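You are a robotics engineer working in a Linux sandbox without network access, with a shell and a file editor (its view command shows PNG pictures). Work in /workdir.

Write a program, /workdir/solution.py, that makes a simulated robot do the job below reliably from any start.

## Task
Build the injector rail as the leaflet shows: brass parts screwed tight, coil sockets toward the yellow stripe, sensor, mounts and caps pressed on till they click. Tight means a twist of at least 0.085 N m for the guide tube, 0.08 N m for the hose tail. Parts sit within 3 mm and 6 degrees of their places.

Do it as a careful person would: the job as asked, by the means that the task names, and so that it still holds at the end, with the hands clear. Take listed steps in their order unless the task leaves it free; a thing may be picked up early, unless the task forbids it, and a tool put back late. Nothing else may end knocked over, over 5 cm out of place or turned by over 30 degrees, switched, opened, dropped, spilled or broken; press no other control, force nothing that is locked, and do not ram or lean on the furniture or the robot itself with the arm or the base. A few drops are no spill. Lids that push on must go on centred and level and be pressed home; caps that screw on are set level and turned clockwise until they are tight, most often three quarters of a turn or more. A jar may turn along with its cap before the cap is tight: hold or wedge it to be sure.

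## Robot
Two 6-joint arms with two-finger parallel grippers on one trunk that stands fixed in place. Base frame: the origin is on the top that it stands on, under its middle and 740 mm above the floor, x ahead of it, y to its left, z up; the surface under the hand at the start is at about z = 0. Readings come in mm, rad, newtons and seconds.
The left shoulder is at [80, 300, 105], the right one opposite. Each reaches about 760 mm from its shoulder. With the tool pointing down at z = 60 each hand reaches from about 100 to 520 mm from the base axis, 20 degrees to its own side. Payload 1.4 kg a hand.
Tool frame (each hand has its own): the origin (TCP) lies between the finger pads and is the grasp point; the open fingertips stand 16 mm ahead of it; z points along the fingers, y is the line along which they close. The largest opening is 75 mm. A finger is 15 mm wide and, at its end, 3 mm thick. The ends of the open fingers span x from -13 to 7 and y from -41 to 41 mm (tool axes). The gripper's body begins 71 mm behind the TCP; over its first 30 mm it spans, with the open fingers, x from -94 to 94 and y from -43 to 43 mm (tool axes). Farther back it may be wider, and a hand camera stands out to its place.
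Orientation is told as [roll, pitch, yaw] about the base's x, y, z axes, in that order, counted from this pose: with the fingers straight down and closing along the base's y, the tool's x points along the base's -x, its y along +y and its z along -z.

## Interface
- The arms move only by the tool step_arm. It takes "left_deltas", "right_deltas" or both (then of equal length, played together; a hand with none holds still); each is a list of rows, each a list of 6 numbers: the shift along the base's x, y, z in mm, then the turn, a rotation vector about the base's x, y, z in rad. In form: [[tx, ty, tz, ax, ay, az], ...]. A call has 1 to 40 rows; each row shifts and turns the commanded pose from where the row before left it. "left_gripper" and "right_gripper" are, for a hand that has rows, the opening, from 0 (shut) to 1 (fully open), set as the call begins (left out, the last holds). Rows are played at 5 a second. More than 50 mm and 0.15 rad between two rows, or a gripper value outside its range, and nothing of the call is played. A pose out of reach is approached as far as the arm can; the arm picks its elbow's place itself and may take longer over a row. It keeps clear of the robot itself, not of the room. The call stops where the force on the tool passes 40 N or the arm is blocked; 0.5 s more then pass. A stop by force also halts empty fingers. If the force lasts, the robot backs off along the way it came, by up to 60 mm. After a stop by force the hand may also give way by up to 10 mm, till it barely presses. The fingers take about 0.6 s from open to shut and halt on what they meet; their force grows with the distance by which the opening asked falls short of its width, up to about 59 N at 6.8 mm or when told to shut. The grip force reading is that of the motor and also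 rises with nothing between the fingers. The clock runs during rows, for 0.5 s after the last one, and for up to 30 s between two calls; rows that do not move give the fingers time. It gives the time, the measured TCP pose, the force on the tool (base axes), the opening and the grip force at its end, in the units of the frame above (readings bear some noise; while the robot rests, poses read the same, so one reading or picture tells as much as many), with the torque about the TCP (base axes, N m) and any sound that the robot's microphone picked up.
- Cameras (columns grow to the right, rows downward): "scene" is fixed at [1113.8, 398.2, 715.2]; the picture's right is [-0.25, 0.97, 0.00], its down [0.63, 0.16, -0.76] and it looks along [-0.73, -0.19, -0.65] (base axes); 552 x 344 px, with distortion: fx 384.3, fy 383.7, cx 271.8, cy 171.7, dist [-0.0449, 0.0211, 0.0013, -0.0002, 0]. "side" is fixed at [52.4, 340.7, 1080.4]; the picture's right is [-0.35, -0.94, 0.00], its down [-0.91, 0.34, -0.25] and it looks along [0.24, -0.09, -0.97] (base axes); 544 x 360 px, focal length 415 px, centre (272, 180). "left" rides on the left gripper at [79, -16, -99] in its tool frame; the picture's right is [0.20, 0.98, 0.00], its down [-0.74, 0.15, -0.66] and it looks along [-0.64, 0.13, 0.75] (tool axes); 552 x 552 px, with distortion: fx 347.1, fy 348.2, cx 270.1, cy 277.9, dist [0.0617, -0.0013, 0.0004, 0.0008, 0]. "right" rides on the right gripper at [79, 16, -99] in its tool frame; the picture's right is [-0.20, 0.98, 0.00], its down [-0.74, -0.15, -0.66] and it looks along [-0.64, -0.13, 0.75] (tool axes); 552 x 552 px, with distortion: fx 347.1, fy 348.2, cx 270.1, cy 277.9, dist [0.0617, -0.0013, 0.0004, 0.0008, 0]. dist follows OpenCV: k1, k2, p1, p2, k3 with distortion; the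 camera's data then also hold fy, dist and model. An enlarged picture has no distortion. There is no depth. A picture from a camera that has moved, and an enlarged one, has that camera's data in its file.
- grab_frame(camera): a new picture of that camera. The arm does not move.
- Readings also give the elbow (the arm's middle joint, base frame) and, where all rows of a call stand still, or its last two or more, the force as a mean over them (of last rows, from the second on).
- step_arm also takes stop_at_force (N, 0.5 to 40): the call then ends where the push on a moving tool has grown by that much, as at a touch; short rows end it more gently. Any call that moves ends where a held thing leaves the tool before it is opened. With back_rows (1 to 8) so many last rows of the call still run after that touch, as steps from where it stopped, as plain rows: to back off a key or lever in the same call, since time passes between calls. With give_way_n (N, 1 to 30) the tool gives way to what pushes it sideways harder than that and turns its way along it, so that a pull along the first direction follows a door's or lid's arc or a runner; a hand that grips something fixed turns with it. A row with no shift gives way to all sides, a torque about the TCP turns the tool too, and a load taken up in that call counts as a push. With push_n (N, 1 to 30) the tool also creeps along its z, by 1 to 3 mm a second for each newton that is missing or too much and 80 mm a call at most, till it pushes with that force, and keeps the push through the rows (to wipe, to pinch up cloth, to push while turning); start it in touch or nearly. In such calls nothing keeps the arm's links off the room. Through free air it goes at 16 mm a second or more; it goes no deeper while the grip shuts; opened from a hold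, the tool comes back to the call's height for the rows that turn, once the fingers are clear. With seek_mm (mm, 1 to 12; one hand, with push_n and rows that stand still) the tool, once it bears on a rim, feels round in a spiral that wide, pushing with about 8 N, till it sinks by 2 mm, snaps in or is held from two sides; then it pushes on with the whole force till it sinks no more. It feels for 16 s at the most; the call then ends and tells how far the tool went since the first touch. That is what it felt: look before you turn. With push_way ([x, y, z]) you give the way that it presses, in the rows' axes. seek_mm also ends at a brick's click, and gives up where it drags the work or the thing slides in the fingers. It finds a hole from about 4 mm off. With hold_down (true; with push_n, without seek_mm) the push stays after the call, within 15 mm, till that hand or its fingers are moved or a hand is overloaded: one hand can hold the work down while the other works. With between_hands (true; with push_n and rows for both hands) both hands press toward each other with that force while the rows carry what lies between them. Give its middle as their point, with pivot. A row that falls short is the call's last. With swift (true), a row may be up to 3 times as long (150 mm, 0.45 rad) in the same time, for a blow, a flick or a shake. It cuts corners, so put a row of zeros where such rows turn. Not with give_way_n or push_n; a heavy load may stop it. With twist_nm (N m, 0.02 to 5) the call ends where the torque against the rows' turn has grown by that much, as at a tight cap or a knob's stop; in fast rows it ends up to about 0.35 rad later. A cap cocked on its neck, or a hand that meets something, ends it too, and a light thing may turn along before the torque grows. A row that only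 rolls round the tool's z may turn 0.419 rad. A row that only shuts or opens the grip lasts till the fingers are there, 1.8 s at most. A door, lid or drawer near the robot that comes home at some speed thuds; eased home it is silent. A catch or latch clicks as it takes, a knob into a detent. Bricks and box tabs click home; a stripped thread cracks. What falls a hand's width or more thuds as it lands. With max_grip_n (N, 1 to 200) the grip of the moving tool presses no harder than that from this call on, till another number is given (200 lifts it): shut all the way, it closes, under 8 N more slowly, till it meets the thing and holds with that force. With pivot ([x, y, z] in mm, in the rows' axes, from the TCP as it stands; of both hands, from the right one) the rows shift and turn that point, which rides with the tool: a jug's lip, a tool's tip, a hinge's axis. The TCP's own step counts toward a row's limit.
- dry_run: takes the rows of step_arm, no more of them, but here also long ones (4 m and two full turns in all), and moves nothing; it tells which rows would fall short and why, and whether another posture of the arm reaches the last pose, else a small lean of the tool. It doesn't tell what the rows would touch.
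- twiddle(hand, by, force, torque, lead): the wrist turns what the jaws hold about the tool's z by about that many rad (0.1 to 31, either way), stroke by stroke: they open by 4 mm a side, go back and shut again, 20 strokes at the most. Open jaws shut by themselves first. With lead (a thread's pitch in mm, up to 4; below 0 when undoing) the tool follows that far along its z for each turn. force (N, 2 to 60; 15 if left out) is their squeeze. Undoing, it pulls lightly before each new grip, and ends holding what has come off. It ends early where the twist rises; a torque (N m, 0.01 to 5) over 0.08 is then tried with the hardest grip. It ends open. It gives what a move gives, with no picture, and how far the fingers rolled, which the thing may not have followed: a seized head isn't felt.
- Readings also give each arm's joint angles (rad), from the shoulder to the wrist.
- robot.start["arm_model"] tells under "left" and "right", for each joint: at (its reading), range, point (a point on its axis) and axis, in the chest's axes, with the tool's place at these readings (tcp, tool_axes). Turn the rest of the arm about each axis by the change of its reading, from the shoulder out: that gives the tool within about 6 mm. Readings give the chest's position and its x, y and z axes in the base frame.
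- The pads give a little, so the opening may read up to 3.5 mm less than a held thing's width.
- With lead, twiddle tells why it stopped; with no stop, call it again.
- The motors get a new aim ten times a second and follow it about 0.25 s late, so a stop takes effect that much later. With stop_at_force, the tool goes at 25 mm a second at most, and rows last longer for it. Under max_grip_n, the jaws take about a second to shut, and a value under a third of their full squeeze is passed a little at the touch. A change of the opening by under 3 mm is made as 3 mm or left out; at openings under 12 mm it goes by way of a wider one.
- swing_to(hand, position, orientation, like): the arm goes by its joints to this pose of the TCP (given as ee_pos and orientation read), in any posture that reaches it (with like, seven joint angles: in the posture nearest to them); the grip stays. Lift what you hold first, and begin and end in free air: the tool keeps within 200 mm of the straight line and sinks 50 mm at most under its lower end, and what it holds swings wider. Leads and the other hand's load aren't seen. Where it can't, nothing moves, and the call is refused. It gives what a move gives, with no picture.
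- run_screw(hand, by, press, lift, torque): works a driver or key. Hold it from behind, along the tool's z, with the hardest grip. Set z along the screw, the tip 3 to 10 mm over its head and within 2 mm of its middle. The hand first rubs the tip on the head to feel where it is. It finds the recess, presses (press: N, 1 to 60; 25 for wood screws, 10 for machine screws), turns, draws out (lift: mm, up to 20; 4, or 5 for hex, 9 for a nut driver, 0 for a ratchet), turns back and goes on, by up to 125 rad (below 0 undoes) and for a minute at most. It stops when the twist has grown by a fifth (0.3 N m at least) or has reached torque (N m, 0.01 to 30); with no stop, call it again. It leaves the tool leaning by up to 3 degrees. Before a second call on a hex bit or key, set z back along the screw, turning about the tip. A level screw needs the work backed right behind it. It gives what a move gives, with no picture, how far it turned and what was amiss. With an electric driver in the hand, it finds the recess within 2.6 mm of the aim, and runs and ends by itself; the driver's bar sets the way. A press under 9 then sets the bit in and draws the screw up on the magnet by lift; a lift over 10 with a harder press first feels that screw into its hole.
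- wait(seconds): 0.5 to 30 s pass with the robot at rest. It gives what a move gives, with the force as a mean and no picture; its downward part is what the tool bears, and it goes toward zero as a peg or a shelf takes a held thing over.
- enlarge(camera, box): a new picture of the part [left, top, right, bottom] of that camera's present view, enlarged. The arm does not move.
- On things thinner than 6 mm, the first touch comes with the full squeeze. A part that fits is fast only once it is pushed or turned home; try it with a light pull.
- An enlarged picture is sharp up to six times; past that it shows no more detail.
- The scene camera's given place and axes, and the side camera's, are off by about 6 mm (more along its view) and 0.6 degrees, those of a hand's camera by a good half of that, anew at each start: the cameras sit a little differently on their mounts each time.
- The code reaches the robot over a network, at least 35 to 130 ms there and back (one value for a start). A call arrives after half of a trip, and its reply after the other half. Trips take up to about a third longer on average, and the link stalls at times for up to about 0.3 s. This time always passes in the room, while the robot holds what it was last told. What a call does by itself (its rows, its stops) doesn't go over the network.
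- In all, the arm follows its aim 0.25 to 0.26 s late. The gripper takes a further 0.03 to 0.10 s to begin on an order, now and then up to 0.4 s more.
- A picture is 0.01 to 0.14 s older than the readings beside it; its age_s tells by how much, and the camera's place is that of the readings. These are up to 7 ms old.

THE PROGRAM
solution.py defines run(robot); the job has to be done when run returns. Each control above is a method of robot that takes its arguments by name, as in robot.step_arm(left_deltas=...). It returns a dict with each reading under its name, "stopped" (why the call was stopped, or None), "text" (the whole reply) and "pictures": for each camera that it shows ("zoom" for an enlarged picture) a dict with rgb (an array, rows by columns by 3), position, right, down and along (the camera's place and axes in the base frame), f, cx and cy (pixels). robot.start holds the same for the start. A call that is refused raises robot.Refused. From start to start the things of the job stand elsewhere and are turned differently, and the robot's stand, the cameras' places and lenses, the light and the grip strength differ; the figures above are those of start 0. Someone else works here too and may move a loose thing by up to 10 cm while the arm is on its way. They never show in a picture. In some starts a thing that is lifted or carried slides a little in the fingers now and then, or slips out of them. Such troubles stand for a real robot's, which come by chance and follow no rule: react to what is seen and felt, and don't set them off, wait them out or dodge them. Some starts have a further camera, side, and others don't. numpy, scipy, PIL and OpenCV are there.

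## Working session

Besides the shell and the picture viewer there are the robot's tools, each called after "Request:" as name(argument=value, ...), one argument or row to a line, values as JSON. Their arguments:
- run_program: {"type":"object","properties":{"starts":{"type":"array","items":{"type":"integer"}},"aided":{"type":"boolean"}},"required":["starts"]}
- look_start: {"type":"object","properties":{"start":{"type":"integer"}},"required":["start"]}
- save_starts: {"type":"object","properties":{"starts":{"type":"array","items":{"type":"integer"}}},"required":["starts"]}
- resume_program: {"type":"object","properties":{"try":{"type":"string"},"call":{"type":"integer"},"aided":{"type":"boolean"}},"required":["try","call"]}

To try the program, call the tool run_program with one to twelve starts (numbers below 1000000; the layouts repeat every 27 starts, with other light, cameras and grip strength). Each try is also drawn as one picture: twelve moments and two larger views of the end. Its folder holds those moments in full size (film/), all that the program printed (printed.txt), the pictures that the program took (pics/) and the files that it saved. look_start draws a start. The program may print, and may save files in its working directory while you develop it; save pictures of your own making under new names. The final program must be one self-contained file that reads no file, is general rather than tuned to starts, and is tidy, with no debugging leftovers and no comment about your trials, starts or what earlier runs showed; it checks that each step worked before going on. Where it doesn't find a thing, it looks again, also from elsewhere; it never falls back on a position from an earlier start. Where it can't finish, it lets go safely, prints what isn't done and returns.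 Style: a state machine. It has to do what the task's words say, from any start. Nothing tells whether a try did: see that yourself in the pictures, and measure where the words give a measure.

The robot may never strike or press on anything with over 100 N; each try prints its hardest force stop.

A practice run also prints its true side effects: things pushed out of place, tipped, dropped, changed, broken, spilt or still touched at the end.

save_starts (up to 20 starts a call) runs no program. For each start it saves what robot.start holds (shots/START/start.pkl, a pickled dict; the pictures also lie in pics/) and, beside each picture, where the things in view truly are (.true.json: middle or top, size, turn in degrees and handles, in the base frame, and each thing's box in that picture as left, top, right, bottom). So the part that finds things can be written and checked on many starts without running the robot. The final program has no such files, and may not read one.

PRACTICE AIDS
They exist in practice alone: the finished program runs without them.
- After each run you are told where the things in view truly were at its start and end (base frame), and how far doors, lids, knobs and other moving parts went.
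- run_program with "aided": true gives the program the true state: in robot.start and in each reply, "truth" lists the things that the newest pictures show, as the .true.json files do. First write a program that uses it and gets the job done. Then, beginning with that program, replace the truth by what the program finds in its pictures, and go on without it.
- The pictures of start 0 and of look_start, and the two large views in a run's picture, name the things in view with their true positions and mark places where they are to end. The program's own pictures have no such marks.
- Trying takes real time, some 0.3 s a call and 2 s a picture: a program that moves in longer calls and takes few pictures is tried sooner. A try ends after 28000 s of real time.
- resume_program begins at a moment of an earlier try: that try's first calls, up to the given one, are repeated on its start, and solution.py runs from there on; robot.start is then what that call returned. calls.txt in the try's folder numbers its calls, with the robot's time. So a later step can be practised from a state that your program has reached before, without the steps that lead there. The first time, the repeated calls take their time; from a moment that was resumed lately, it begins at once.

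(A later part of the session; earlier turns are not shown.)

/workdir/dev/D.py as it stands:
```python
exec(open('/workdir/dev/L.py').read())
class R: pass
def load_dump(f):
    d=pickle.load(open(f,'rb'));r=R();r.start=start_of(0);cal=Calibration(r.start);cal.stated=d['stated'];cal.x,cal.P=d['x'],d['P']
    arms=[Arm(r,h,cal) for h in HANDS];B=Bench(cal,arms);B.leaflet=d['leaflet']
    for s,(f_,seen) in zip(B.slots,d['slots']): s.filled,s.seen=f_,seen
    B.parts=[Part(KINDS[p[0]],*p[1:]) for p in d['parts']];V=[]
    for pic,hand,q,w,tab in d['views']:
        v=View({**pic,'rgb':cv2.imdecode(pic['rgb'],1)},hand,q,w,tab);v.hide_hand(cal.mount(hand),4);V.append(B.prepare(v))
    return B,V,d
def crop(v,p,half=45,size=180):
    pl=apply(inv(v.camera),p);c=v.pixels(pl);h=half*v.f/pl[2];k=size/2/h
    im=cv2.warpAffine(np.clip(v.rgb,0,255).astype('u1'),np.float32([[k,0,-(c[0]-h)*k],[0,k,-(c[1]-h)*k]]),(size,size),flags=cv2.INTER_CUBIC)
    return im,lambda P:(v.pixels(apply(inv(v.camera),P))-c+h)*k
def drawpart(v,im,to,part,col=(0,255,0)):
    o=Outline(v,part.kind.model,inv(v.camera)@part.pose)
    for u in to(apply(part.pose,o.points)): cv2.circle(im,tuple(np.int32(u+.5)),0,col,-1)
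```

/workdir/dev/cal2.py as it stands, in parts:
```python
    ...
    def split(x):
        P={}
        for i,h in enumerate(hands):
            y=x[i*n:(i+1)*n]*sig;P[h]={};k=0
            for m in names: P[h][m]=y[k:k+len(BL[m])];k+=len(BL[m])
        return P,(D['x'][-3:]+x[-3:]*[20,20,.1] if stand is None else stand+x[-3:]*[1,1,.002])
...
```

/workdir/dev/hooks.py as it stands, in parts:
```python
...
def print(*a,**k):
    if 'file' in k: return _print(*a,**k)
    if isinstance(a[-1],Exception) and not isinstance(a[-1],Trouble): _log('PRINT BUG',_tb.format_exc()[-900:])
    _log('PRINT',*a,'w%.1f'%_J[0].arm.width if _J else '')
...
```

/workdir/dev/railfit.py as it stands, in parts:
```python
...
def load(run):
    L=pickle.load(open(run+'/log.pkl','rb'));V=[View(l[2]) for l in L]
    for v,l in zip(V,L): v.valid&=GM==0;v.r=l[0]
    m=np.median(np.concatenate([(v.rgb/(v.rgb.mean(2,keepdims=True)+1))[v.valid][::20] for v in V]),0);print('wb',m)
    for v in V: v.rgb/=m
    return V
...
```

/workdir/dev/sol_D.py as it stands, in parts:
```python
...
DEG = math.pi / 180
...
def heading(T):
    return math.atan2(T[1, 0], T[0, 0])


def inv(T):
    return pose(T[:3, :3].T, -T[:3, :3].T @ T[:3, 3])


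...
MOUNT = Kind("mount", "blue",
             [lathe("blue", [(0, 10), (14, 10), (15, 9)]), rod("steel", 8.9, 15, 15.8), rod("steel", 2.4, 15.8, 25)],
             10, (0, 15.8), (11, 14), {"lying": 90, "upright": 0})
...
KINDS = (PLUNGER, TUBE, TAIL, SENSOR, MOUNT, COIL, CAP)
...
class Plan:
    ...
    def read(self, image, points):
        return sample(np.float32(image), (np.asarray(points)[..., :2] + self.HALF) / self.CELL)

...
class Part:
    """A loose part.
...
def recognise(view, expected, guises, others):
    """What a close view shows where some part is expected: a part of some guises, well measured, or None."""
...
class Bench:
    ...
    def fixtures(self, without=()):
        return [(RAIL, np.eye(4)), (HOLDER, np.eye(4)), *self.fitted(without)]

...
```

View /tmp/a.png

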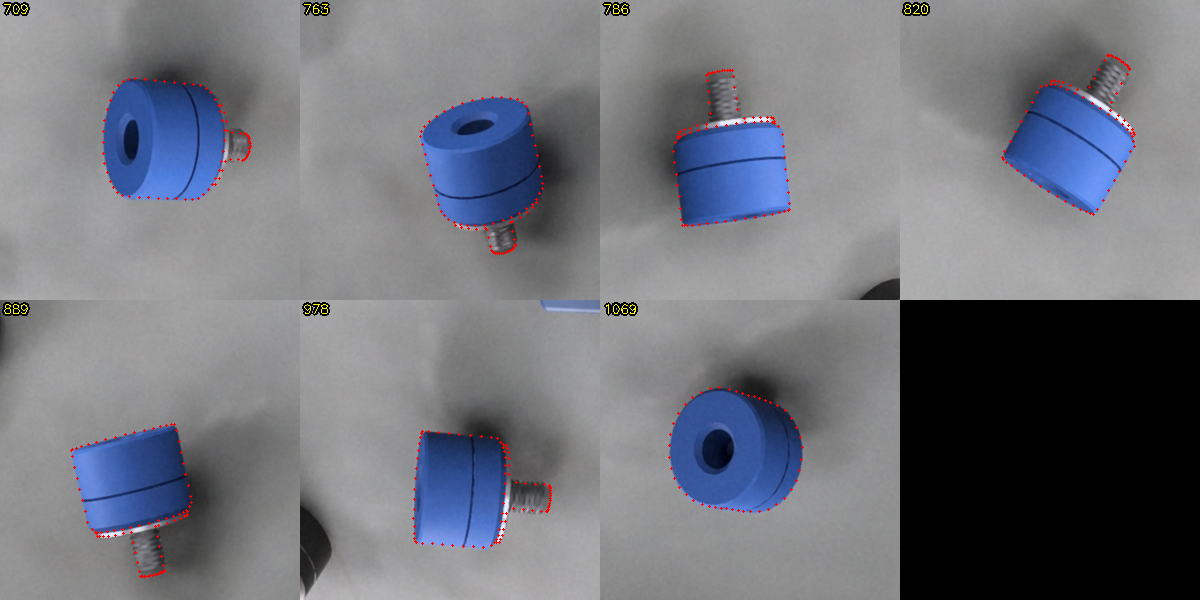

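```bash
cd /workdir && cat > dev/c181d.py <<'E'
exec(open('/workdir/dev/D.py').read())
cv2.setNumThreads(1);t0=time.time();n=0
for f in sorted(g for r in sys.argv[1:] for g in glob.glob('/workdir/runs/%s*/d_*_loose.pkl'%r)):
    if not 700<int(f.split('/')[-1][2:6])<1900: continue
    d=pickle.load(open(f,'rb'))
    if KINDS[d['extra'][0]] is not MOUNT: continue
    B,V,d=load_dump(f);v=V[0];others=[(m,inv(v.camera)@T) for m,T in B.fixtures()];p=Part(MOUNT,*d['extra'][1:]);g=[(MOUNT,s) for s in MOUNT.stances]
    b=recognise(v,p,g,others);n+=1
    if b and b.stance=='tipped':
        a=recognise(v,p,g[:2],others);print(f[14:],a and (a.stance,round(a.score,2),round(heading(a.place)/DEG)),(b.stance,round(b.score,2),round(heading(b.place)/DEG)),flush=True)
    if time.time()-t0>100: break
print(n,'pictures')
E
(python dev/c181d.py 050 > /tmp/r1.txt 2>&1 & python dev/c181d.py 046 041 2>&1; wait); cat /tmp/r1.txt
python - <<'E'
import cv2,glob,numpy as np
ims=[]
for s in range(172,184):
    im=cv2.imread('/workdir/runs/051_start%d/film.png'%s)
    f=sorted(glob.glob('/workdir/runs/051_start%d/film/*.png'%s))[-1];im=cv2.imread(f);h,w=im.shape[:2]
    im=cv2.resize(im[int(h*.08):int(h*.78),int(w*.25):int(w*.85)],(420,306),interpolation=cv2.INTER_CUBIC);cv2.putText(im,str(s),(4,18),0,.6,(0,255,255),2);ims.append(im)
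cv2.imwrite('/tmp/a.png',np.vstack([np.hstack(ims[i:i+4]) for i in (0,4,8)]))
ims=[]
for s in (173,175,179,182,183):
    F=sorted(glob.glob('/workdir/runs/051_start%d/pics/*_[lr]*.png'%s),key=lambda f:int(f.split('/')[-1].split('_')[0]))
    for f in F[-4:]:
        im=cv2.resize(cv2.imread(f)[:400],(414,300),interpolation=cv2.INTER_AREA);cv2.putText(im,str(s),(4,18),0,.6,(0,255,255),2);ims.append(im)
cv2.imwrite('/tmp/b.png',np.vstack([np.hstack(ims[i:i+4]) for i in range(0,20,4)]))
E
```

```text
144 pictures
81 pictures
```

View /tmp/a.png

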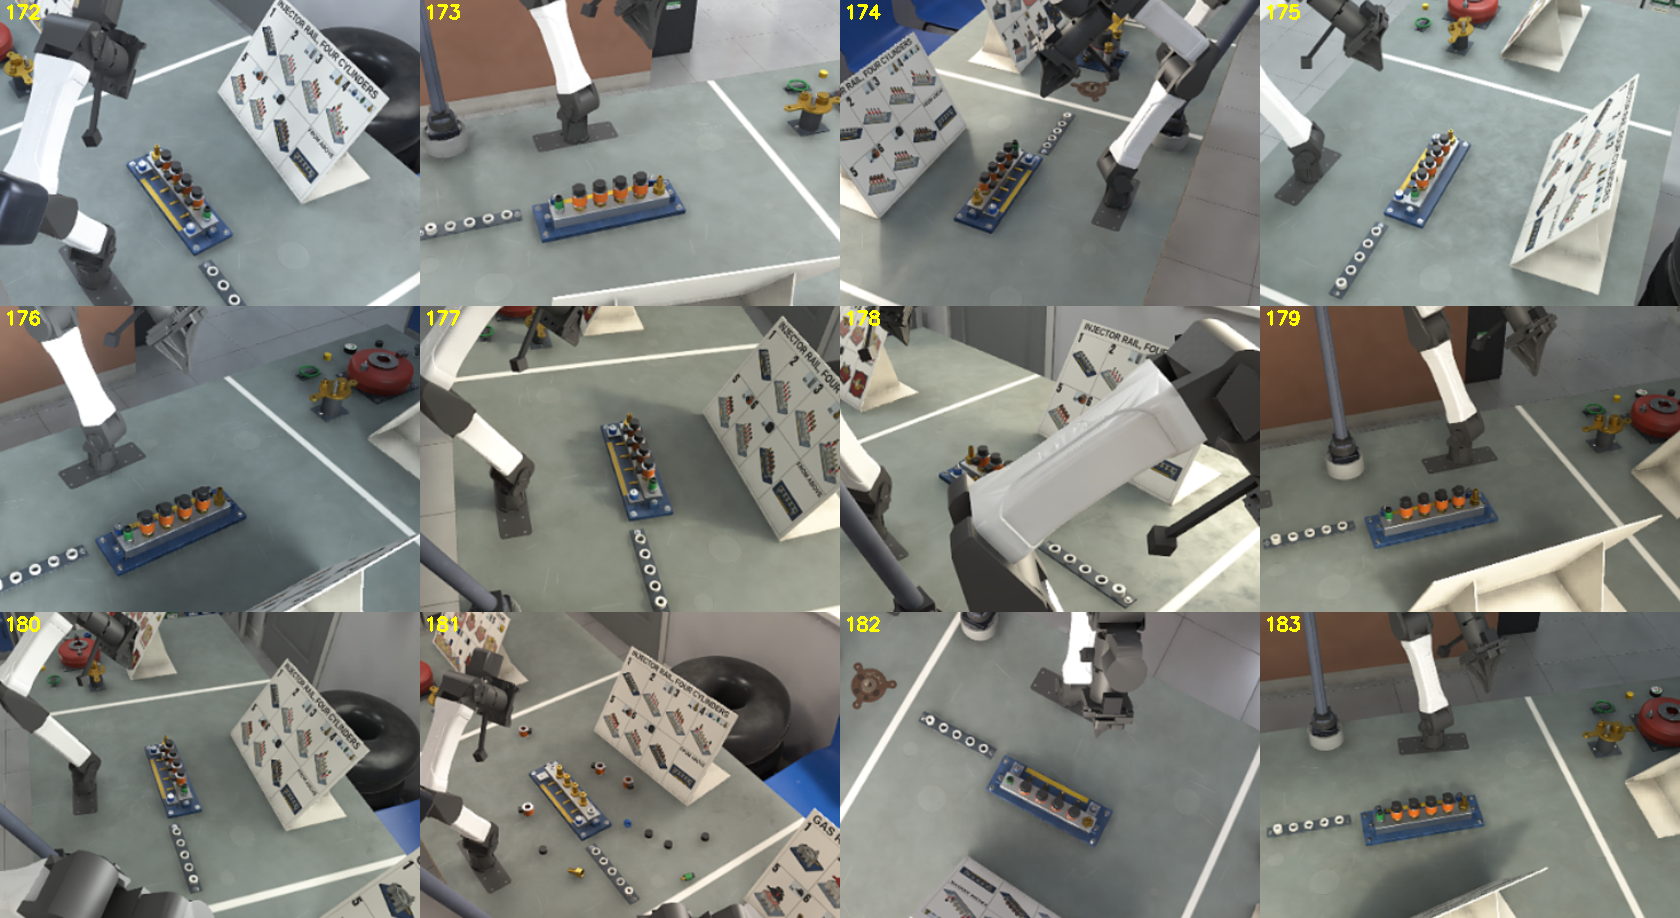

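View /tmp/b.png

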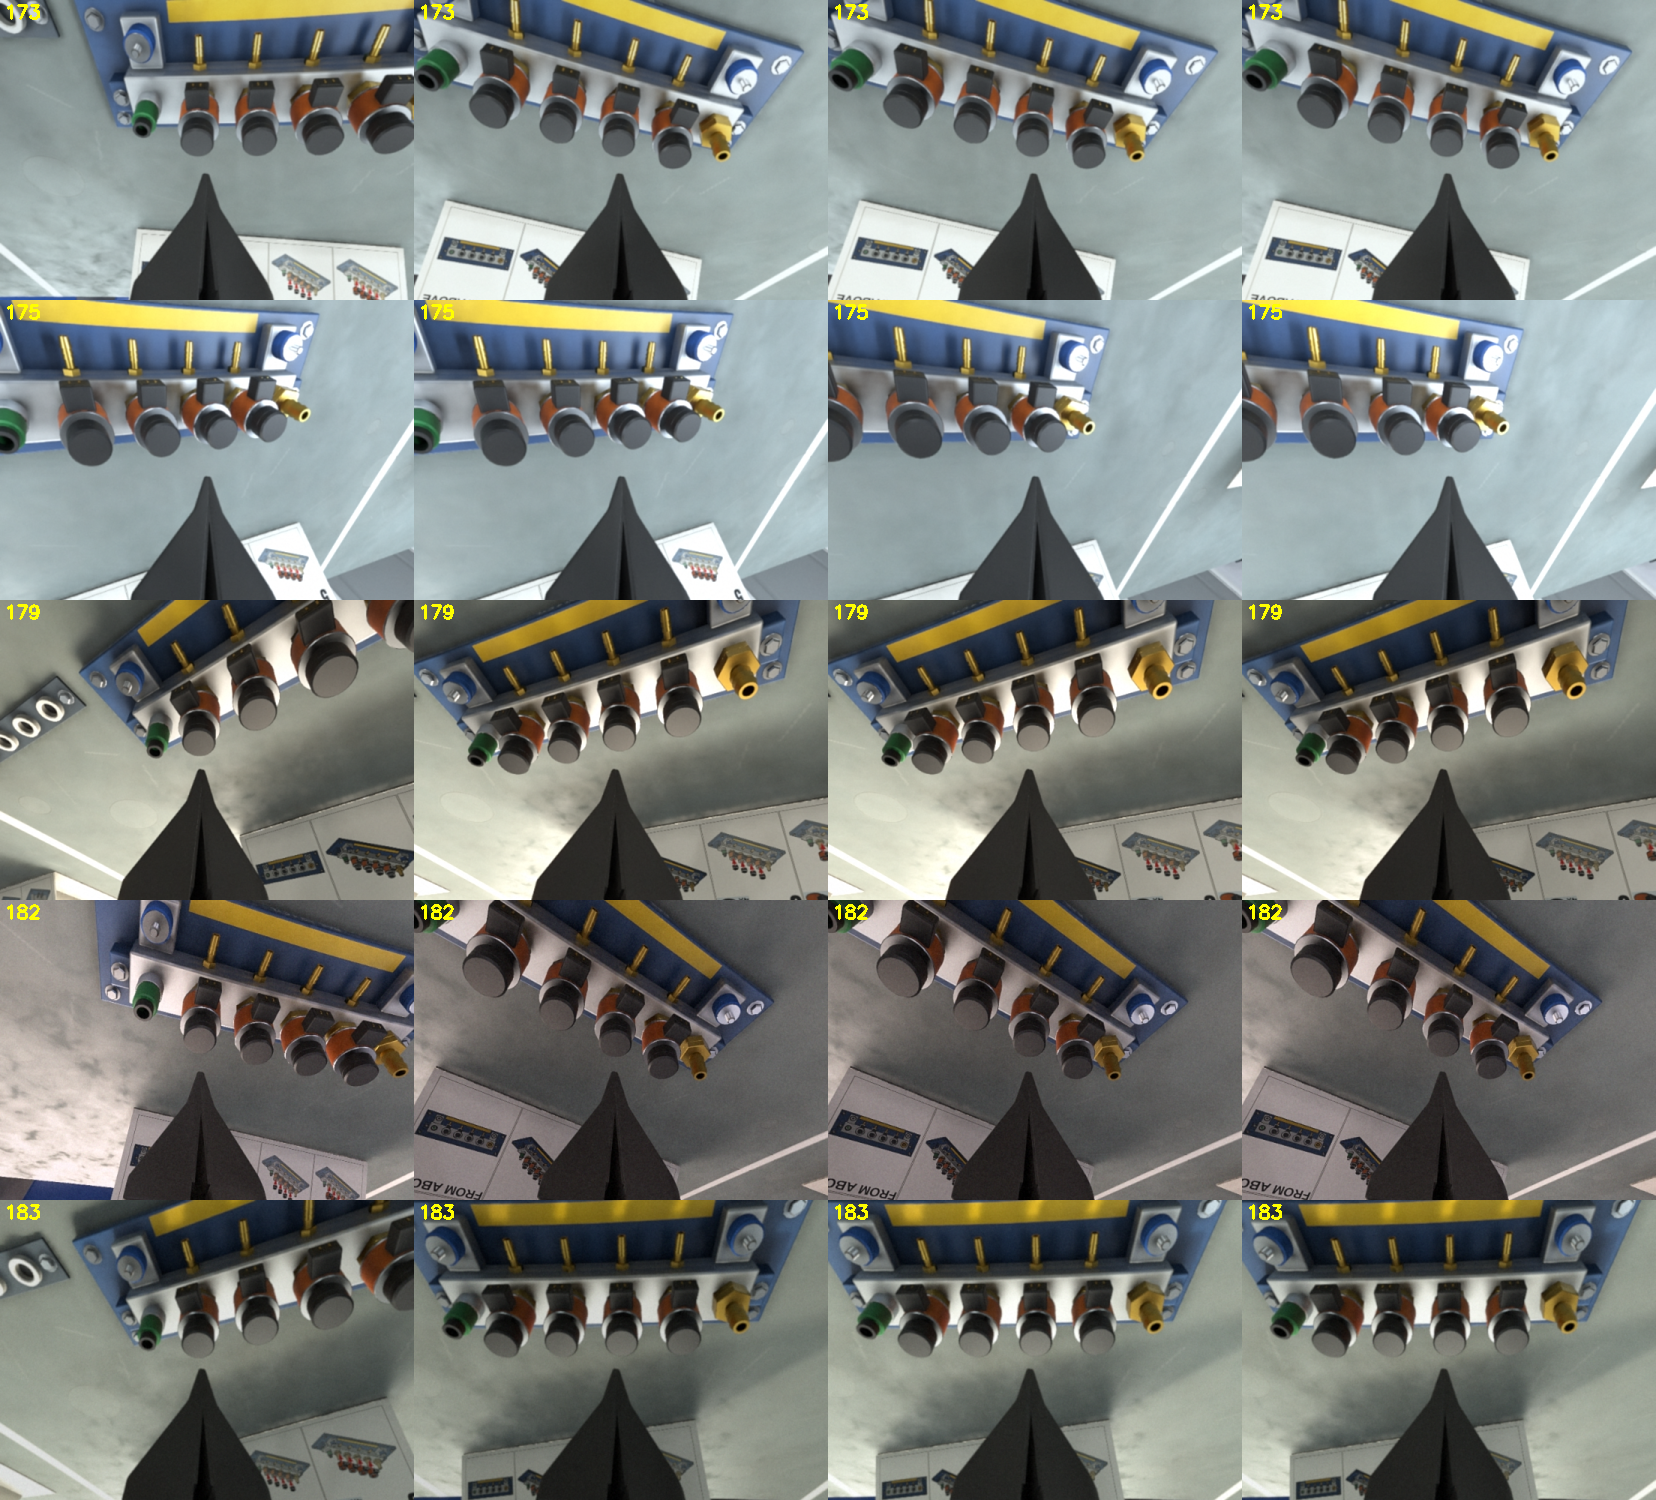

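```bash
cd /workdir && cat src/*.py > solution.py && cp solution.py dev/sol_E.py && cp -r src dev/src_ctx17c && python -c "import solution; print('ok')" && diff dev/sol_D.py solution.py; grep -n "#" solution.py | grep -v -- "# ---" | cut -c1-170
```

```text
ok
290c290
< LYING = ("lying", "rolled")
---
> LYING = ("lying", "rolled", "tipped")
331c331
<              10, (0, 15.8), (11, 14), {"lying": 90, "upright": 0})
---
>              10, (0, 15.8), (11, 14), {"lying": 90, "upright": 0, "tipped": 115.5}, rare=("tipped",))
367:# For each paint: weights on the logarithms of red, green and blue (against the table's colour),
368:# and the values between which a pixel comes to count as that paint.
620:    # Joint offsets, camera mount, sag of the joints under the arm's weight, shift and lean of the arm's base.
1296:GIVE = 1.3  # mm by which the arm yields to a newton
1297:STIFFNESS = np.array([80, 80, 80, 15, 15, 15.0])  # N m for a radian, of each joint
1298:STRAIGHT_ELBOW = 0.75  # below this angle the readings may stray by more than the calibration can follow
1299:HELD_UP = 9.5  # mm above its aim, from which on the hand must be resting on something; more when far out
1314:        self.leeway = 28.0  # mm by which its reach may be longer than it seems from afar
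1474:GUESSED = 2000.0  # the distance from which a part counts as seen where it is only expected
2233:    # Helpers
2393:    # States
```

Request:
run_program(
  starts=[181,184,185,186,187,188,189,190,191,193,194,195],
)

```text
start 181: the program ran to its end; ended at 1804 s after 1147 calls; force stops 0; side effects: none; picture: runs/052_start181/film.png
truly, at the start (base frame, mm): plunger middle [551.0, -35.0, 13.0], turned -9.0 degrees; injector coil middle [506.0, 405.0, 14.0], turned -151.0 degrees; injector coil middle [544.0, 301.0, 14.0], turned -15.0 degrees; plunger middle [181.0, 43.0, 13.0], turned -169.0 degrees; injector coil middle [240.0, 383.0, 14.0], turned -116.0 degrees; plunger middle [378.0, 164.0, 13.0], turned -175.0 degrees; injector coil middle [403.0, 673.0, 14.0], turned 51.0 degrees; guide tube middle [536.0, 727.0, 10.0], turned -146.0 degrees; coil cap middle [503.0, 64.0, 8.0], turned 161.0 degrees; guide tube middle [440.0, 558.0, 10.0], turned 156.0 degrees; coil cap middle [482.0, 123.0, 8.0], turned 14.0 degrees; guide tube middle [517.0, 560.0, 10.0], turned -22.0 degrees; coil cap middle [604.0, 27.0, 8.0], turned -125.0 degrees; guide tube middle [128.0, 644.0, 10.0], turned 5.0 degrees; coil cap middle [211.0, 240.0, 8.0], turned 21.0 degrees; hose tail middle [244.0, 130.0, 10.0], turned 122.0 degrees
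truly, at the end (base frame, mm): injector coil middle [373.0, 378.0, 64.0], turned -89.0 degrees; injector coil middle [372.0, 337.0, 64.0], turned -91.0 degrees; injector coil middle [371.0, 295.0, 64.0], turned -91.0 degrees; injector coil middle [373.0, 421.0, 64.0], turned -90.0 degrees; guide tube middle [379.0, 421.0, 62.0], turned 179.0 degrees; coil cap middle [378.0, 379.0, 86.0], turned 88.0 degrees; guide tube middle [377.0, 295.0, 62.0], turned 99.0 degrees; coil cap middle [378.0, 337.0, 86.0], turned 143.0 degrees; guide tube middle [378.0, 337.0, 62.0], turned 179.0 degrees; coil cap middle [379.0, 421.0, 86.0], turned -31.0 degrees; guide tube middle [378.0, 379.0, 62.0], turned -31.0 degrees; coil cap middle [377.0, 295.0, 86.0], turned 20.0 degrees; hose tail middle [380.0, 462.0, 58.0], turned -141.0 degrees; temperature sensor middle [377.0, 254.0, 59.0], turned -142.0 degrees; rubber mount middle [340.0, 462.0, 39.0], turned -97.0 degrees; rubber mount middle [337.0, 254.0, 39.0], turned 170.0 degrees

start 184: the program ran to its end; ended at 2098 s after 1212 calls; force stops 0; side effects: none; picture: runs/052_start184/film.png
truly, at the start (base frame, mm): plunger middle [90.0, -23.0, 6.0], turned -128.0 degrees; injector coil middle [236.0, 208.0, 14.0], turned -177.0 degrees; plunger middle [149.0, 145.0, 13.0], turned 108.0 degrees; injector coil middle [414.0, 92.0, 14.0], turned 125.0 degrees; plunger middle [310.0, -38.0, 13.0], turned -77.0 degrees; injector coil middle [319.0, 440.0, 14.0], turned 83.0 degrees; plunger middle [340.0, -195.0, 13.0], turned -25.0 degrees; injector coil middle [548.0, 317.0, 14.0], turned 103.0 degrees; guide tube middle [354.0, 33.0, 10.0], turned 50.0 degrees; coil cap middle [222.0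, -107.0, 8.0], turned -36.0 degrees; guide tube middle [280.0, 357.0, 10.0], turned -88.0 degrees; coil cap middle [338.0, -118.0, 8.0], turned -26.0 degrees; guide tube middle [530.0, 156.0, 10.0], turned -124.0 degrees; coil cap middle [172.0, -97.0, 8.0], turned 15.0 degrees; guide tube middle [467.0, 344.0, 10.0], turned 40.0 degrees; coil cap middle [181.0, 110.0, 8.0], turned 114.0 degrees
truly, at the end (base frame, mm): plunger middle [400.0, 205.0, 51.0], turned 26.0 degrees; injector coil middle [340.0, 145.0, 64.0], turned -131.0 degrees; injector coil middle [312.0, 114.0, 64.0], turned -130.0 degrees; injector coil middle [396.0, 209.0, 64.0], turned -131.0 degrees; injector coil middle [368.0, 177.0, 64.0], turned -132.0 degrees; guide tube middle [317.0, 110.0, 62.0], turned 59.0 degrees; coil cap middle [373.0, 173.0, 86.0], turned -78.0 degrees; guide tube middle [372.0, 173.0, 62.0], turned 101.0 degrees; coil cap middle [345.0, 141.0, 86.0], turned 114.0 degrees; guide tube middle [345.0, 141.0, 62.0], turned 169.0 degrees; coil cap middle [400.0, 205.0, 86.0], turned 27.0 degrees; guide tube middle [400.0, 205.0, 62.0], turned -21.0 degrees; coil cap middle [317.0, 110.0, 86.0], turned 123.0 degrees; hose tail middle [427.0, 236.0, 58.0], turned 123.0 degrees; temperature sensor middle [290.0, 79.0, 59.0], turned -141.0 degrees; rubber mount middle [260.0, 105.0, 39.0], turned 60.0 degrees
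Trouble: the arm was stopped: stopped in row 4 (left hand): the held thing left the tool; the commanded pose is now the measured one

start 185: the program ran to its end; ended at 1966 s after 1205 calls; force stops 0; side effects: none; picture: runs/052_start185/film.png
truly, at the start (base frame, mm): plunger middle [431.0, -130.0, 13.0], turned -32.0 degrees; injector coil middle [280.0, 478.0, 14.0], turned 41.0 degrees; plunger middle [440.0, 132.0, 13.0], turned -166.0 degrees; injector coil middle [594.0, 582.0, 14.0], turned 98.0 degrees; plunger middle [589.0, 39.0, 13.0], turned -22.0 degrees; injector coil middle [297.0, 723.0, 14.0], turned 41.0 degrees; plunger middle [438.0, -11.0, 13.0], turned 86.0 degrees; injector coil middle [525.0, 512.0, 14.0], turned -100.0 degrees; guide tube middle [509.0, 252.0, 10.0], turned -112.0 degrees; coil cap middle [494.0, 67.0, 8.0], turned -106.0 degrees; guide tube middle [405.0, 546.0, 10.0], turned -27.0 degrees; coil cap middle [517.0, 368.0, 8.0], turned -141.0 degrees; guide tube middle [249.0, 294.0, 10.0], turned 107.0 degrees; coil cap middle [517.0, 142.0, 8.0], turned -157.0 degrees; guide tube middle [619.0, 685.0, 10.0], turned 47.0 degrees; coil cap middle [545.0, -23.0, 8.0], turned 143.0 degrees
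truly, at the end (base frame, mm): injector coil middle [383.0, 251.0, 64.0], turned -94.0 degrees; injector coil middle [387.0, 335.0, 64.0], turned -93.0 degrees; injector coil middle [390.0, 377.0, 64.0], turned -93.0 degrees; injector coil middle [385.0, 293.0, 64.0], turned -93.0 degrees; guide tube middle [391.0, 293.0, 62.0], turned -14.0 degrees; coil cap middle [391.0, 293.0, 87.0], turned -25.0 degrees; guide tube middle [393.0, 335.0, 62.0], turned -64.0 degrees; coil cap middle [388.0, 251.0, 86.0], turned -52.0 degrees; guide tube middle [388.0, 251.0, 62.0], turned 167.0 degrees; coil cap middle [393.0, 335.0, 87.0], turned -136.0 degrees; guide tube middle [395.0, 377.0, 62.0], turned -33.0 degrees; coil cap middle [395.0, 377.0, 86.0], turned -160.0 degrees; hose tail middle [398.0, 418.0, 58.0], turned 177.0 degrees; temperature sensor middle [386.0, 210.0, 59.0], turned -125.0 degrees; rubber mount middle [346.0, 212.0, 39.0], turned 158.0 degrees; rubber mount middle [358.0, 420.0, 39.0], turned 73.0 degrees
Trouble: the cap sits badly in the fingers

start 186: the program ran to its end; ended at 2189 s after 1350 calls; force stops 0; side effects: none; picture: runs/052_start186/film.png
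truly, at the start (base frame, mm): plunger middle [401.0, 153.0, 13.0], turned -170.0 degrees; injector coil middle [463.0, 482.0, 14.0], turned -3.0 degrees; plunger middle [405.0, 325.0, 13.0], turned -38.0 degrees; injector coil middle [386.0, 732.0, 14.0], turned 118.0 degrees; plunger middle [334.0, 148.0, 13.0], turned -50.0 degrees; injector coil middle [284.0, 640.0, 14.0], turned -35.0 degrees; plunger middle [438.0, 80.0, 13.0], turned 129.0 degrees; injector coil middle [559.0, 743.0, 14.0], turned -40.0 degrees; guide tube middle [187.0, 416.0, 10.0], turned 42.0 degrees; coil cap middle [421.0, 202.0, 8.0], turned 86.0 degrees; guide tube middle [452.0, 585.0, 10.0], turned 136.0 degrees; coil cap middle [467.0, 153.0, 8.0], turned -106.0 degrees; guide tube middle [390.0, 492.0, 10.0], turned -42.0 degrees; coil cap middle [477.0, 98.0, 8.0], turned 19.0 degrees; guide tube middle [402.0, 410.0, 10.0], turned -13.0 degrees; coil cap middle [225.0, 196.0, 8.0], turned -76.0 degrees
truly, at the end (base frame, mm): plunger middle [312.0, 431.0, 51.0], turned -148.0 degrees; injector coil middle [314.0, 346.0, 64.0], turned -84.0 degrees; injector coil middle [303.0, 472.0, 64.0], turned -83.0 degrees; injector coil middle [310.0, 389.0, 64.0], turned -85.0 degrees; injector coil middle [306.0, 431.0, 64.0], turned -85.0 degrees; guide tube middle [316.0, 389.0, 62.0], turned -155.0 degrees; coil cap middle [316.0, 389.0, 86.0], turned 105.0 degrees; guide tube middle [309.0, 473.0, 62.0], turned -145.0 degrees; coil cap middle [309.0, 473.0, 86.0], turned -118.0 degrees; guide tube middle [313.0, 431.0, 62.0], turned -159.0 degrees; coil cap middle [313.0, 431.0, 86.0], turned -30.0 degrees; coil cap middle [320.0, 347.0, 86.0], turned -73.0 degrees; hose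 tail middle [305.0, 514.0, 58.0], turned -85.0 degrees; temperature sensor middle [324.0, 307.0, 59.0], turned -107.0 degrees; rubber mount middle [266.0, 510.0, 39.0], turned 132.0 degrees; rubber mount middle [284.0, 303.0, 39.0], turned 52.0 degrees

start 187: the program ran to its end; ended at 1909 s after 1182 calls; force stops 0; side effects: none; picture: runs/052_start187/film.png
truly, at the start (base frame, mm): plunger middle [294.0, 389.0, 13.0], turned 156.0 degrees; injector coil middle [149.0, 485.0, 14.0], turned -125.0 degrees; plunger middle [521.0, 68.0, 13.0], turned 141.0 degrees; injector coil middle [243.0, 260.0, 14.0], turned -1.0 degrees; plunger middle [226.0, 211.0, 13.0], turned -119.0 degrees; injector coil middle [429.0, 282.0, 14.0], turned -160.0 degrees; plunger middle [364.0, -250.0, 13.0], turned -2.0 degrees; injector coil middle [377.0, 622.0, 14.0], turned -41.0 degrees; guide tube middle [326.0, 481.0, 10.0], turned 41.0 degrees; coil cap middle [118.0, 138.0, 8.0], turned 147.0 degrees; guide tube middle [249.0, 338.0, 10.0], turned -89.0 degrees; coil cap middle [474.0, -9.0, 8.0], turned -108.0 degrees; guide tube middle [666.0, 431.0, 10.0], turned 51.0 degrees; coil cap middle [420.0, -17.0, 8.0], turned 100.0 degrees; guide tube middle [457.0, 191.0, 10.0], turned 139.0 degrees; coil cap middle [455.0, 87.0, 8.0], turned 37.0 degrees
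truly, at the end (base frame, mm): injector coil middle [322.0, 220.0, 64.0], turned -87.0 degrees; injector coil middle [327.0, 136.0, 64.0], turned -88.0 degrees; injector coil middle [325.0, 178.0, 64.0], turned -87.0 degrees; injector coil middle [321.0, 262.0, 64.0], turned -87.0 degrees; guide tube middle [329.0, 220.0, 62.0], turned 164.0 degrees; coil cap middle [331.0, 178.0, 86.0], turned 126.0 degrees; guide tube middle [331.0, 178.0, 62.0], turned -167.0 degrees; coil cap middle [326.0, 262.0, 86.0], turned -118.0 degrees; guide tube middle [326.0, 262.0, 62.0], turned -37.0 degrees; coil cap middle [329.0, 220.0, 86.0], turned 77.0 degrees; guide tube middle [333.0, 136.0, 62.0], turned 173.0 degrees; coil cap middle [333.0, 136.0, 86.0], turned 38.0 degrees; hose tail middle [324.0, 303.0, 58.0], turned 10.0 degrees; temperature sensor middle [335.0, 95.0, 59.0], turned -174.0 degrees; rubber mount middle [284.0, 301.0, 39.0], turned 98.0 degrees; rubber mount middle [295.0, 93.0, 39.0], turned 124.0 degrees

start 188: the program ran to its end; ended at 1826 s after 1093 calls; force stops 0; side effects: none; picture: runs/052_start188/film.png
truly, at the start (base frame, mm): plunger middle [190.0, -161.0, 13.0], turned -33.0 degrees; injector coil middle [422.0, 530.0, 14.0], turned -102.0 degrees; plunger middle [178.0, 119.0, 13.0], turned 159.0 degrees; injector coil middle [481.0, 292.0, 14.0], turned 29.0 degrees; plunger middle [445.0, 241.0, 13.0], turned 138.0 degrees; injector coil middle [411.0, 430.0, 14.0], turned 111.0 degrees; plunger middle [344.0, -176.0, 13.0], turned -106.0 degrees; injector coil middle [504.0, 510.0, 14.0], turned -146.0 degrees; guide tube middle [506.0, 199.0, 10.0], turned 66.0 degrees; coil cap middle [217.0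, 195.0, 8.0], turned 155.0 degrees; guide tube middle [398.0, 353.0, 10.0], turned -15.0 degrees; coil cap middle [432.0, -14.0, 8.0], turned -17.0 degrees; guide tube middle [263.0, 109.0, 10.0], turned 30.0 degrees; coil cap middle [115.0, -1.0, 8.0], turned -38.0 degrees; guide tube middle [228.0, 397.0, 10.0], turned -149.0 degrees; coil cap middle [210.0, 18.0, 8.0], turned -29.0 degrees
truly, at the end (base frame, mm): injector coil middle [342.0, 198.0, 64.0], turned -90.0 degrees; injector coil middle [341.0, 114.0, 64.0], turned -90.0 degrees; injector coil middle [341.0, 156.0, 64.0], turned -91.0 degrees; injector coil middle [341.0, 240.0, 64.0], turned -88.0 degrees; guide tube middle [347.0, 156.0, 62.0], turned -110.0 degrees; coil cap middle [347.0, 114.0, 86.0], turned 124.0 degrees; guide tube middle [347.0, 198.0, 62.0], turned 179.0 degrees; coil cap middle [347.0, 198.0, 86.0], turned -109.0 degrees; guide tube middle [347.0, 114.0, 62.0], turned -40.0 degrees; coil cap middle [347.0, 240.0, 86.0], turned -78.0 degrees; guide tube middle [347.0, 240.0, 62.0], turned 110.0 degrees; coil cap middle [347.0, 156.0, 86.0], turned -49.0 degrees; hose tail middle [347.0, 281.0, 58.0], turned 100.0 degrees; temperature sensor middle [347.0, 73.0, 59.0], turned -63.0 degrees; rubber mount middle [307.0, 73.0, 39.0], turned 176.0 degrees; rubber mount middle [307.0, 281.0, 39.0], turned 69.0 degrees

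start 189: the program ran to its end; ended at 3615 s after 1909 calls; force stops 0; side effects: none; picture: runs/052_start189/film.png
truly, at the start (base frame, mm): plunger middle [505.0, 112.0, 13.0], turned -59.0 degrees; injector coil middle [173.0, 92.0, 14.0], turned 153.0 degrees; plunger middle [476.0, -133.0, 13.0], turned -12.0 degrees; injector coil middle [428.0, 80.0, 14.0], turned 104.0 degrees; plunger middle [406.0, 149.0, 13.0], turned 46.0 degrees; injector coil middle [379.0, 378.0, 14.0], turned 15.0 degrees; plunger middle [80.0, -22.0, 13.0], turned -127.0 degrees; injector coil middle [444.0, 235.0, 14.0], turned -154.0 degrees; guide tube middle [351.0, 483.0, 10.0], turned -8.0 degrees; coil cap middle [352.0, -183.0, 8.0], turned -120.0 degrees; guide tube middle [266.0, 465.0, 10.0], turned -32.0 degrees; coil cap middle [445.0, 134.0, 8.0], turned -98.0 degrees; guide tube middle [653.0, 457.0, 10.0], turned 97.0 degrees; coil cap middle [415.0, -12.0, 8.0], turned 142.0 degrees; guide tube middle [211.0, 366.0, 10.0], turned -71.0 degrees; coil cap middle [470.0, 6.0, 8.0], turned 173.0 degrees
truly, at the end (base frame, mm): injector coil middle [316.0, 119.0, 64.0], turned -94.0 degrees; injector coil middle [313.0, 77.0, 64.0], turned -93.0 degrees; injector coil middle [322.0, 203.0, 64.0], turned -94.0 degrees; injector coil middle [319.0, 161.0, 64.0], turned -94.0 degrees; guide tube middle [325.0, 161.0, 62.0], turned 146.0 degrees; coil cap middle [328.0, 202.0, 86.0], turned -82.0 degrees; guide tube middle [322.0, 119.0, 62.0], turned -144.0 degrees; coil cap middle [319.0, 77.0, 86.0], turned -167.0 degrees; guide tube middle [328.0, 202.0, 62.0], turned 96.0 degrees; coil cap middle [322.0, 119.0, 86.0], turned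 -17.0 degrees; guide tube middle [319.0, 77.0, 62.0], turned 157.0 degrees; coil cap middle [325.0, 161.0, 86.0], turned -58.0 degrees; hose tail middle [331.0, 243.0, 58.0], turned 88.0 degrees; temperature sensor middle [317.0, 36.0, 59.0], turned -169.0 degrees; rubber mount middle [277.0, 39.0, 39.0], turned 98.0 degrees; rubber mount middle [291.0, 246.0, 39.0], turned -162.0 degrees
Trouble: the arm was stopped: it would meet the robot
Trouble: the arm was stopped: it would meet the robot
Trouble: the arm was stopped: it would meet the robot
Trouble: the arm was stopped: it would meet the robot
Trouble: no way to take the plunger
Trouble: no way to take the plunger
Trouble: the arm was stopped: stopped in row 6 (left hand): the held thing left the tool; the commanded pose is now the measured one

start 190: the program ran to its end; ended at 1809 s after 1146 calls; force stops 0; side effects: none; picture: runs/052_start190/film.png
truly, at the start (base frame, mm): injector coil middle [261.0, 387.0, 14.0], turned -173.0 degrees; plunger middle [427.0, -61.0, 13.0], turned 145.0 degrees; injector coil middle [443.0, 379.0, 14.0], turned 165.0 degrees; plunger middle [183.0, 239.0, 13.0], turned 2.0 degrees; injector coil middle [521.0, 487.0, 14.0], turned -61.0 degrees; injector coil middle [410.0, 600.0, 14.0], turned 116.0 degrees; guide tube middle [434.0, 323.0, 10.0], turned -85.0 degrees; coil cap middle [488.0, 366.0, 8.0], turned -161.0 degrees; guide tube middle [232.0, 489.0, 10.0], turned -28.0 degrees; coil cap middle [619.0, 84.0, 8.0], turned -147.0 degrees; guide tube middle [540.0, 611.0, 10.0], turned 98.0 degrees; coil cap middle [474.0, 167.0, 8.0], turned 88.0 degrees; guide tube middle [204.0, 685.0, 10.0], turned 85.0 degrees; coil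 cap middle [521.0, 219.0, 8.0], turned -68.0 degrees; hose tail middle [154.0, 7.0, 10.0], turned -115.0 degrees; temperature sensor middle [219.0, 170.0, 9.0], turned 112.0 degrees
truly, at the end (base frame, mm): injector coil middle [375.0, 326.0, 64.0], turned -96.0 degrees; injector coil middle [370.0, 284.0, 64.0], turned -97.0 degrees; injector coil middle [384.0, 410.0, 64.0], turned -96.0 degrees; injector coil middle [380.0, 367.0, 64.0], turned -95.0 degrees; guide tube middle [377.0, 284.0, 62.0], turned -176.0 degrees; coil cap middle [377.0, 284.0, 86.0], turned -64.0 degrees; guide tube middle [381.0, 325.0, 62.0], turned 104.0 degrees; coil cap middle [390.0, 409.0, 86.0], turned -117.0 degrees; guide tube middle [385.0, 367.0, 62.0], turned 134.0 degrees; coil cap middle [385.0, 367.0, 86.0], turned -145.0 degrees; guide tube middle [390.0, 409.0, 62.0], turned -156.0 degrees; coil cap middle [381.0, 325.0, 86.0], turned -157.0 degrees; hose tail middle [394.0, 450.0, 58.0], turned -105.0 degrees; temperature sensor middle [372.0, 243.0, 59.0], turned -122.0 degrees; rubber mount middle [354.0, 454.0, 39.0], turned 155.0 degrees; rubber mount middle [333.0, 247.0, 39.0], turned -133.0 degrees

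start 191: the program ran to its end; ended at 1932 s after 1163 calls; force stops 0; side effects: none; picture: runs/052_start191/film.png
truly, at the start (base frame, mm): plunger middle [441.0, 335.0, 13.0], turned 180.0 degrees; injector coil middle [273.0, 614.0, 14.0], turned 104.0 degrees; plunger middle [231.0, 255.0, 13.0], turned 21.0 degrees; injector coil middle [577.0, 670.0, 14.0], turned 111.0 degrees; plunger middle [508.0, 223.0, 13.0], turned 58.0 degrees; injector coil middle [491.0, 707.0, 14.0], turned 95.0 degrees; plunger middle [285.0, 164.0, 17.0], turned -103.0 degrees; injector coil middle [143.0, 613.0, 14.0], turned -35.0 degrees; guide tube middle [392.0, 606.0, 10.0], turned -24.0 degrees; coil cap middle [442.0, 147.0, 8.0], turned -143.0 degrees; guide tube middle [472.0, 381.0, 10.0], turned -158.0 degrees; coil cap middle [189.0, 262.0, 8.0], turned 7.0 degrees; guide tube middle [218.0, 330.0, 10.0], turned 74.0 degrees; coil cap middle [202.0, 426.0, 8.0], turned 157.0 degrees; guide tube middle [456.0, 527.0, 10.0], turned -175.0 degrees; coil cap middle [497.0, 53.0, 8.0], turned 49.0 degrees
truly, at the end (base frame, mm): plunger middle [316.0, 351.0, 51.0], turned -174.0 degrees; injector coil middle [314.0, 309.0, 64.0], turned -84.0 degrees; plunger middle [320.0, 309.0, 51.0], turned 13.0 degrees; injector coil middle [302.0, 434.0, 64.0], turned -84.0 degrees; plunger middle [311.0, 393.0, 51.0], turned 103.0 degrees; injector coil middle [305.0, 392.0, 64.0], turned -84.0 degrees; plunger middle [307.0, 434.0, 51.0], turned -82.0 degrees; injector coil middle [310.0, 350.0, 64.0], turned -84.0 degrees; guide tube middle [307.0, 434.0, 62.0], turned 96.0 degrees; coil cap middle [311.0, 393.0, 86.0], turned -124.0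 degrees; guide tube middle [316.0, 351.0, 62.0], turned 76.0 degrees; coil cap middle [316.0, 351.0, 86.0], turned -5.0 degrees; guide tube middle [320.0, 309.0, 62.0], turned 106.0 degrees; coil cap middle [320.0, 309.0, 86.0], turned 97.0 degrees; guide tube middle [311.0, 393.0, 62.0], turned 86.0 degrees; coil cap middle [307.0, 434.0, 86.0], turned -133.0 degrees

start 193: the program ran to its end; ended at 3356 s after 1898 calls; force stops 0; side effects: none; picture: runs/052_start193/film.png
truly, at the start (base frame, mm): plunger middle [406.0, 409.0, 13.0], turned -42.0 degrees; injector coil middle [394.0, 642.0, 14.0], turned -122.0 degrees; plunger middle [230.0, 439.0, 13.0], turned 29.0 degrees; injector coil middle [437.0, 710.0, 14.0], turned -54.0 degrees; plunger middle [323.0, 84.0, 13.0], turned 116.0 degrees; injector coil middle [481.0, 577.0, 14.0], turned 161.0 degrees; plunger middle [383.0, 210.0, 13.0], turned 146.0 degrees; injector coil middle [634.0, 704.0, 14.0], turned 34.0 degrees; guide tube middle [427.0, 327.0, 10.0], turned -39.0 degrees; coil cap middle [386.0, 456.0, 8.0], turned -141.0 degrees; guide tube middle [347.0, 786.0, 10.0], turned -53.0 degrees; coil cap middle [485.0, 311.0, 8.0], turned -3.0 degrees; guide tube middle [258.0, 730.0, 10.0], turned 106.0 degrees; coil cap middle [335.0, 191.0, 8.0], turned 21.0 degrees; guide tube middle [452.0, 452.0, 10.0], turned 175.0 degrees; coil cap middle [454.0, 213.0, 8.0], turned -15.0 degrees
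truly, at the end (base frame, mm): injector coil middle [319.0, 357.0, 64.0], turned -89.0 degrees; injector coil middle [320.0, 399.0, 64.0], turned -91.0 degrees; injector coil middle [320.0, 441.0, 64.0], turned -91.0 degrees; injector coil middle [319.0, 484.0, 64.0], turned -90.0 degrees; guide tube middle [325.0, 399.0, 62.0], turned 159.0 degrees; coil cap middle [325.0, 357.0, 86.0], turned -131.0 degrees; guide tube middle [325.0, 483.0, 62.0], turned -120.0 degrees; coil cap middle [485.0, 311.0, 8.0], turned -3.0 degrees; guide tube middle [325.0, 441.0, 62.0], turned -87.0 degrees; coil cap middle [325.0, 399.0, 86.0], turned 45.0 degrees; guide tube middle [325.0, 357.0, 62.0], turned 130.0 degrees; coil cap middle [325.0, 441.0, 86.0], turned -66.0 degrees; hose tail middle [325.0, 524.0, 58.0], turned -110.0 degrees; temperature sensor middle [325.0, 316.0, 59.0], turned -120.0 degrees; rubber mount middle [285.0, 316.0, 39.0], turned 150.0 degrees; rubber mount middle [285.0, 524.0, 39.0], turned 104.0 degrees
Trouble: too many attempts at the cap
Not done: the cap at +63 mm along the rail

start 194: the program ran to its end; ended at 1873 s after 1192 calls; force stops 0; side effects: none; picture: runs/052_start194/film.png
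truly, at the start (base frame, mm): plunger middle [142.0, 526.0, 13.0], turned -116.0 degrees; injector coil middle [395.0, 691.0, 14.0], turned 116.0 degrees; plunger middle [497.0, 433.0, 13.0], turned 126.0 degrees; injector coil middle [277.0, 679.0, 14.0], turned -146.0 degrees; plunger middle [406.0, 82.0, 13.0], turned 76.0 degrees; injector coil middle [307.0, 773.0, 14.0], turned -97.0 degrees; plunger middle [456.0, 302.0, 13.0], turned -43.0 degrees; injector coil middle [474.0, 818.0, 14.0], turned -144.0 degrees; guide tube middle [136.0, 581.0, 10.0], turned -123.0 degrees; coil cap middle [447.0, 145.0, 8.0], turned 171.0 degrees; guide tube middle [27.0, 649.0, 10.0], turned 162.0 degrees; coil cap middle [429.0, 209.0, 8.0], turned 131.0 degrees; guide tube middle [547.0, 675.0, 10.0], turned 8.0 degrees; coil cap middle [500.0, 379.0, 8.0], turned 56.0 degrees; guide tube middle [376.0, 560.0, 10.0], turned -126.0 degrees; coil cap middle [160.0, 169.0, 8.0], turned 159.0 degrees
truly, at the end (base frame, mm): injector coil middle [321.0, 411.0, 64.0], turned -87.0 degrees; injector coil middle [323.0, 369.0, 64.0], turned -86.0 degrees; injector coil middle [318.0, 453.0, 64.0], turned -85.0 degrees; injector coil middle [315.0, 495.0, 64.0], turned -86.0 degrees; guide tube middle [327.0, 411.0, 62.0], turned -157.0 degrees; coil cap middle [322.0, 495.0, 86.0], turned 168.0 degrees; guide tube middle [322.0, 495.0, 62.0], turned -86.0 degrees; coil cap middle [327.0, 411.0, 86.0], turned 148.0 degrees; guide tube middle [324.0, 453.0, 62.0], turned -17.0 degrees; coil cap middle [329.0, 369.0, 86.0], turned -37.0 degrees; guide tube middle [329.0, 369.0, 62.0], turned 163.0 degrees; coil cap middle [324.0, 453.0, 86.0], turned -172.0 degrees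; hose tail middle [319.0, 536.0, 58.0], turned -136.0 degrees; temperature sensor middle [332.0, 328.0, 59.0], turned -106.0 degrees; rubber mount middle [292.0, 326.0, 39.0], turned 101.0 degrees; rubber mount middle [279.0, 534.0, 39.0], turned 109.0 degrees
Trouble: the arm was stopped: stopped in row 4 (left hand): the held thing left the tool; the commanded pose is now the measured one

start 195: the program ran to its end; ended at 1947 s after 1255 calls; force stops 0; side effects: none; picture: runs/052_start195/film.png
truly, at the start (base frame, mm): plunger middle [515.0, -82.0, 13.0], turned -106.0 degrees; injector coil middle [229.0, 228.0, 14.0], turned -175.0 degrees; plunger middle [541.0, 148.0, 13.0], turned 31.0 degrees; injector coil middle [510.0, 334.0, 14.0], turned 72.0 degrees; plunger middle [389.0, 29.0, 13.0], turned -19.0 degrees; injector coil middle [452.0, 203.0, 14.0], turned -30.0 degrees; plunger middle [533.0, 68.0, 13.0], turned -161.0 degrees; injector coil middle [427.0, 546.0, 14.0], turned -113.0 degrees; guide tube middle [394.0, 619.0, 10.0], turned 64.0 degrees; coil cap middle [177.0, 97.0, 8.0], turned 177.0 degrees; guide tube middle [635.0, 578.0, 10.0], turned -89.0 degrees; coil cap middle [390.0, -35.0, 8.0], turned -37.0 degrees; guide tube middle [236.0, 343.0, 10.0], turned -139.0 degrees; coil cap middle [254.0, 154.0, 8.0], turned -117.0 degrees; guide tube middle [414.0, 450.0, 10.0], turned 152.0 degrees; coil cap middle [457.0, -131.0, 8.0], turned 82.0 degrees
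truly, at the end (base frame, mm): plunger middle [379.0, 289.0, 51.0], turned -53.0 degrees; injector coil middle [368.0, 164.0, 64.0], turned -92.0 degrees; plunger middle [375.0, 163.0, 51.0], turned 5.0 degrees; injector coil middle [370.0, 205.0, 64.0], turned -92.0 degrees; plunger middle [376.0, 205.0, 51.0], turned -79.0 degrees; injector coil middle [373.0, 290.0, 64.0], turned -92.0 degrees; plunger middle [377.0, 247.0, 51.0], turned -154.0 degrees; injector coil middle [372.0, 247.0, 64.0], turned -93.0 degrees; guide tube middle [377.0, 247.0, 62.0], turned 138.0 degrees; coil cap middle [376.0, 205.0, 86.0], turned 159.0 degrees; guide tube middle [379.0, 289.0, 62.0], turned 28.0 degrees; coil cap middle [377.0, 247.0, 86.0], turned 101.0 degrees; coil cap middle [375.0, 163.0, 86.0], turned -142.0 degrees; guide tube middle [375.0, 163.0, 62.0], turned 139.0 degrees; coil cap middle [379.0, 289.0, 86.0], turned -14.0 degrees; hose tail middle [380.0, 330.0, 58.0], turned 108.0 degrees
Trouble: the arm was stopped: stopped in row 4 (left hand): the held thing left the tool; the commanded pose is now the measured one
Trouble: the guide tube is not held as it should be
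Trouble: something is in the way under the hand
Trouble: the arm was stopped: stopped in row 4 (left hand): the held thing left the tool; the commanded pose is now the measured one
```

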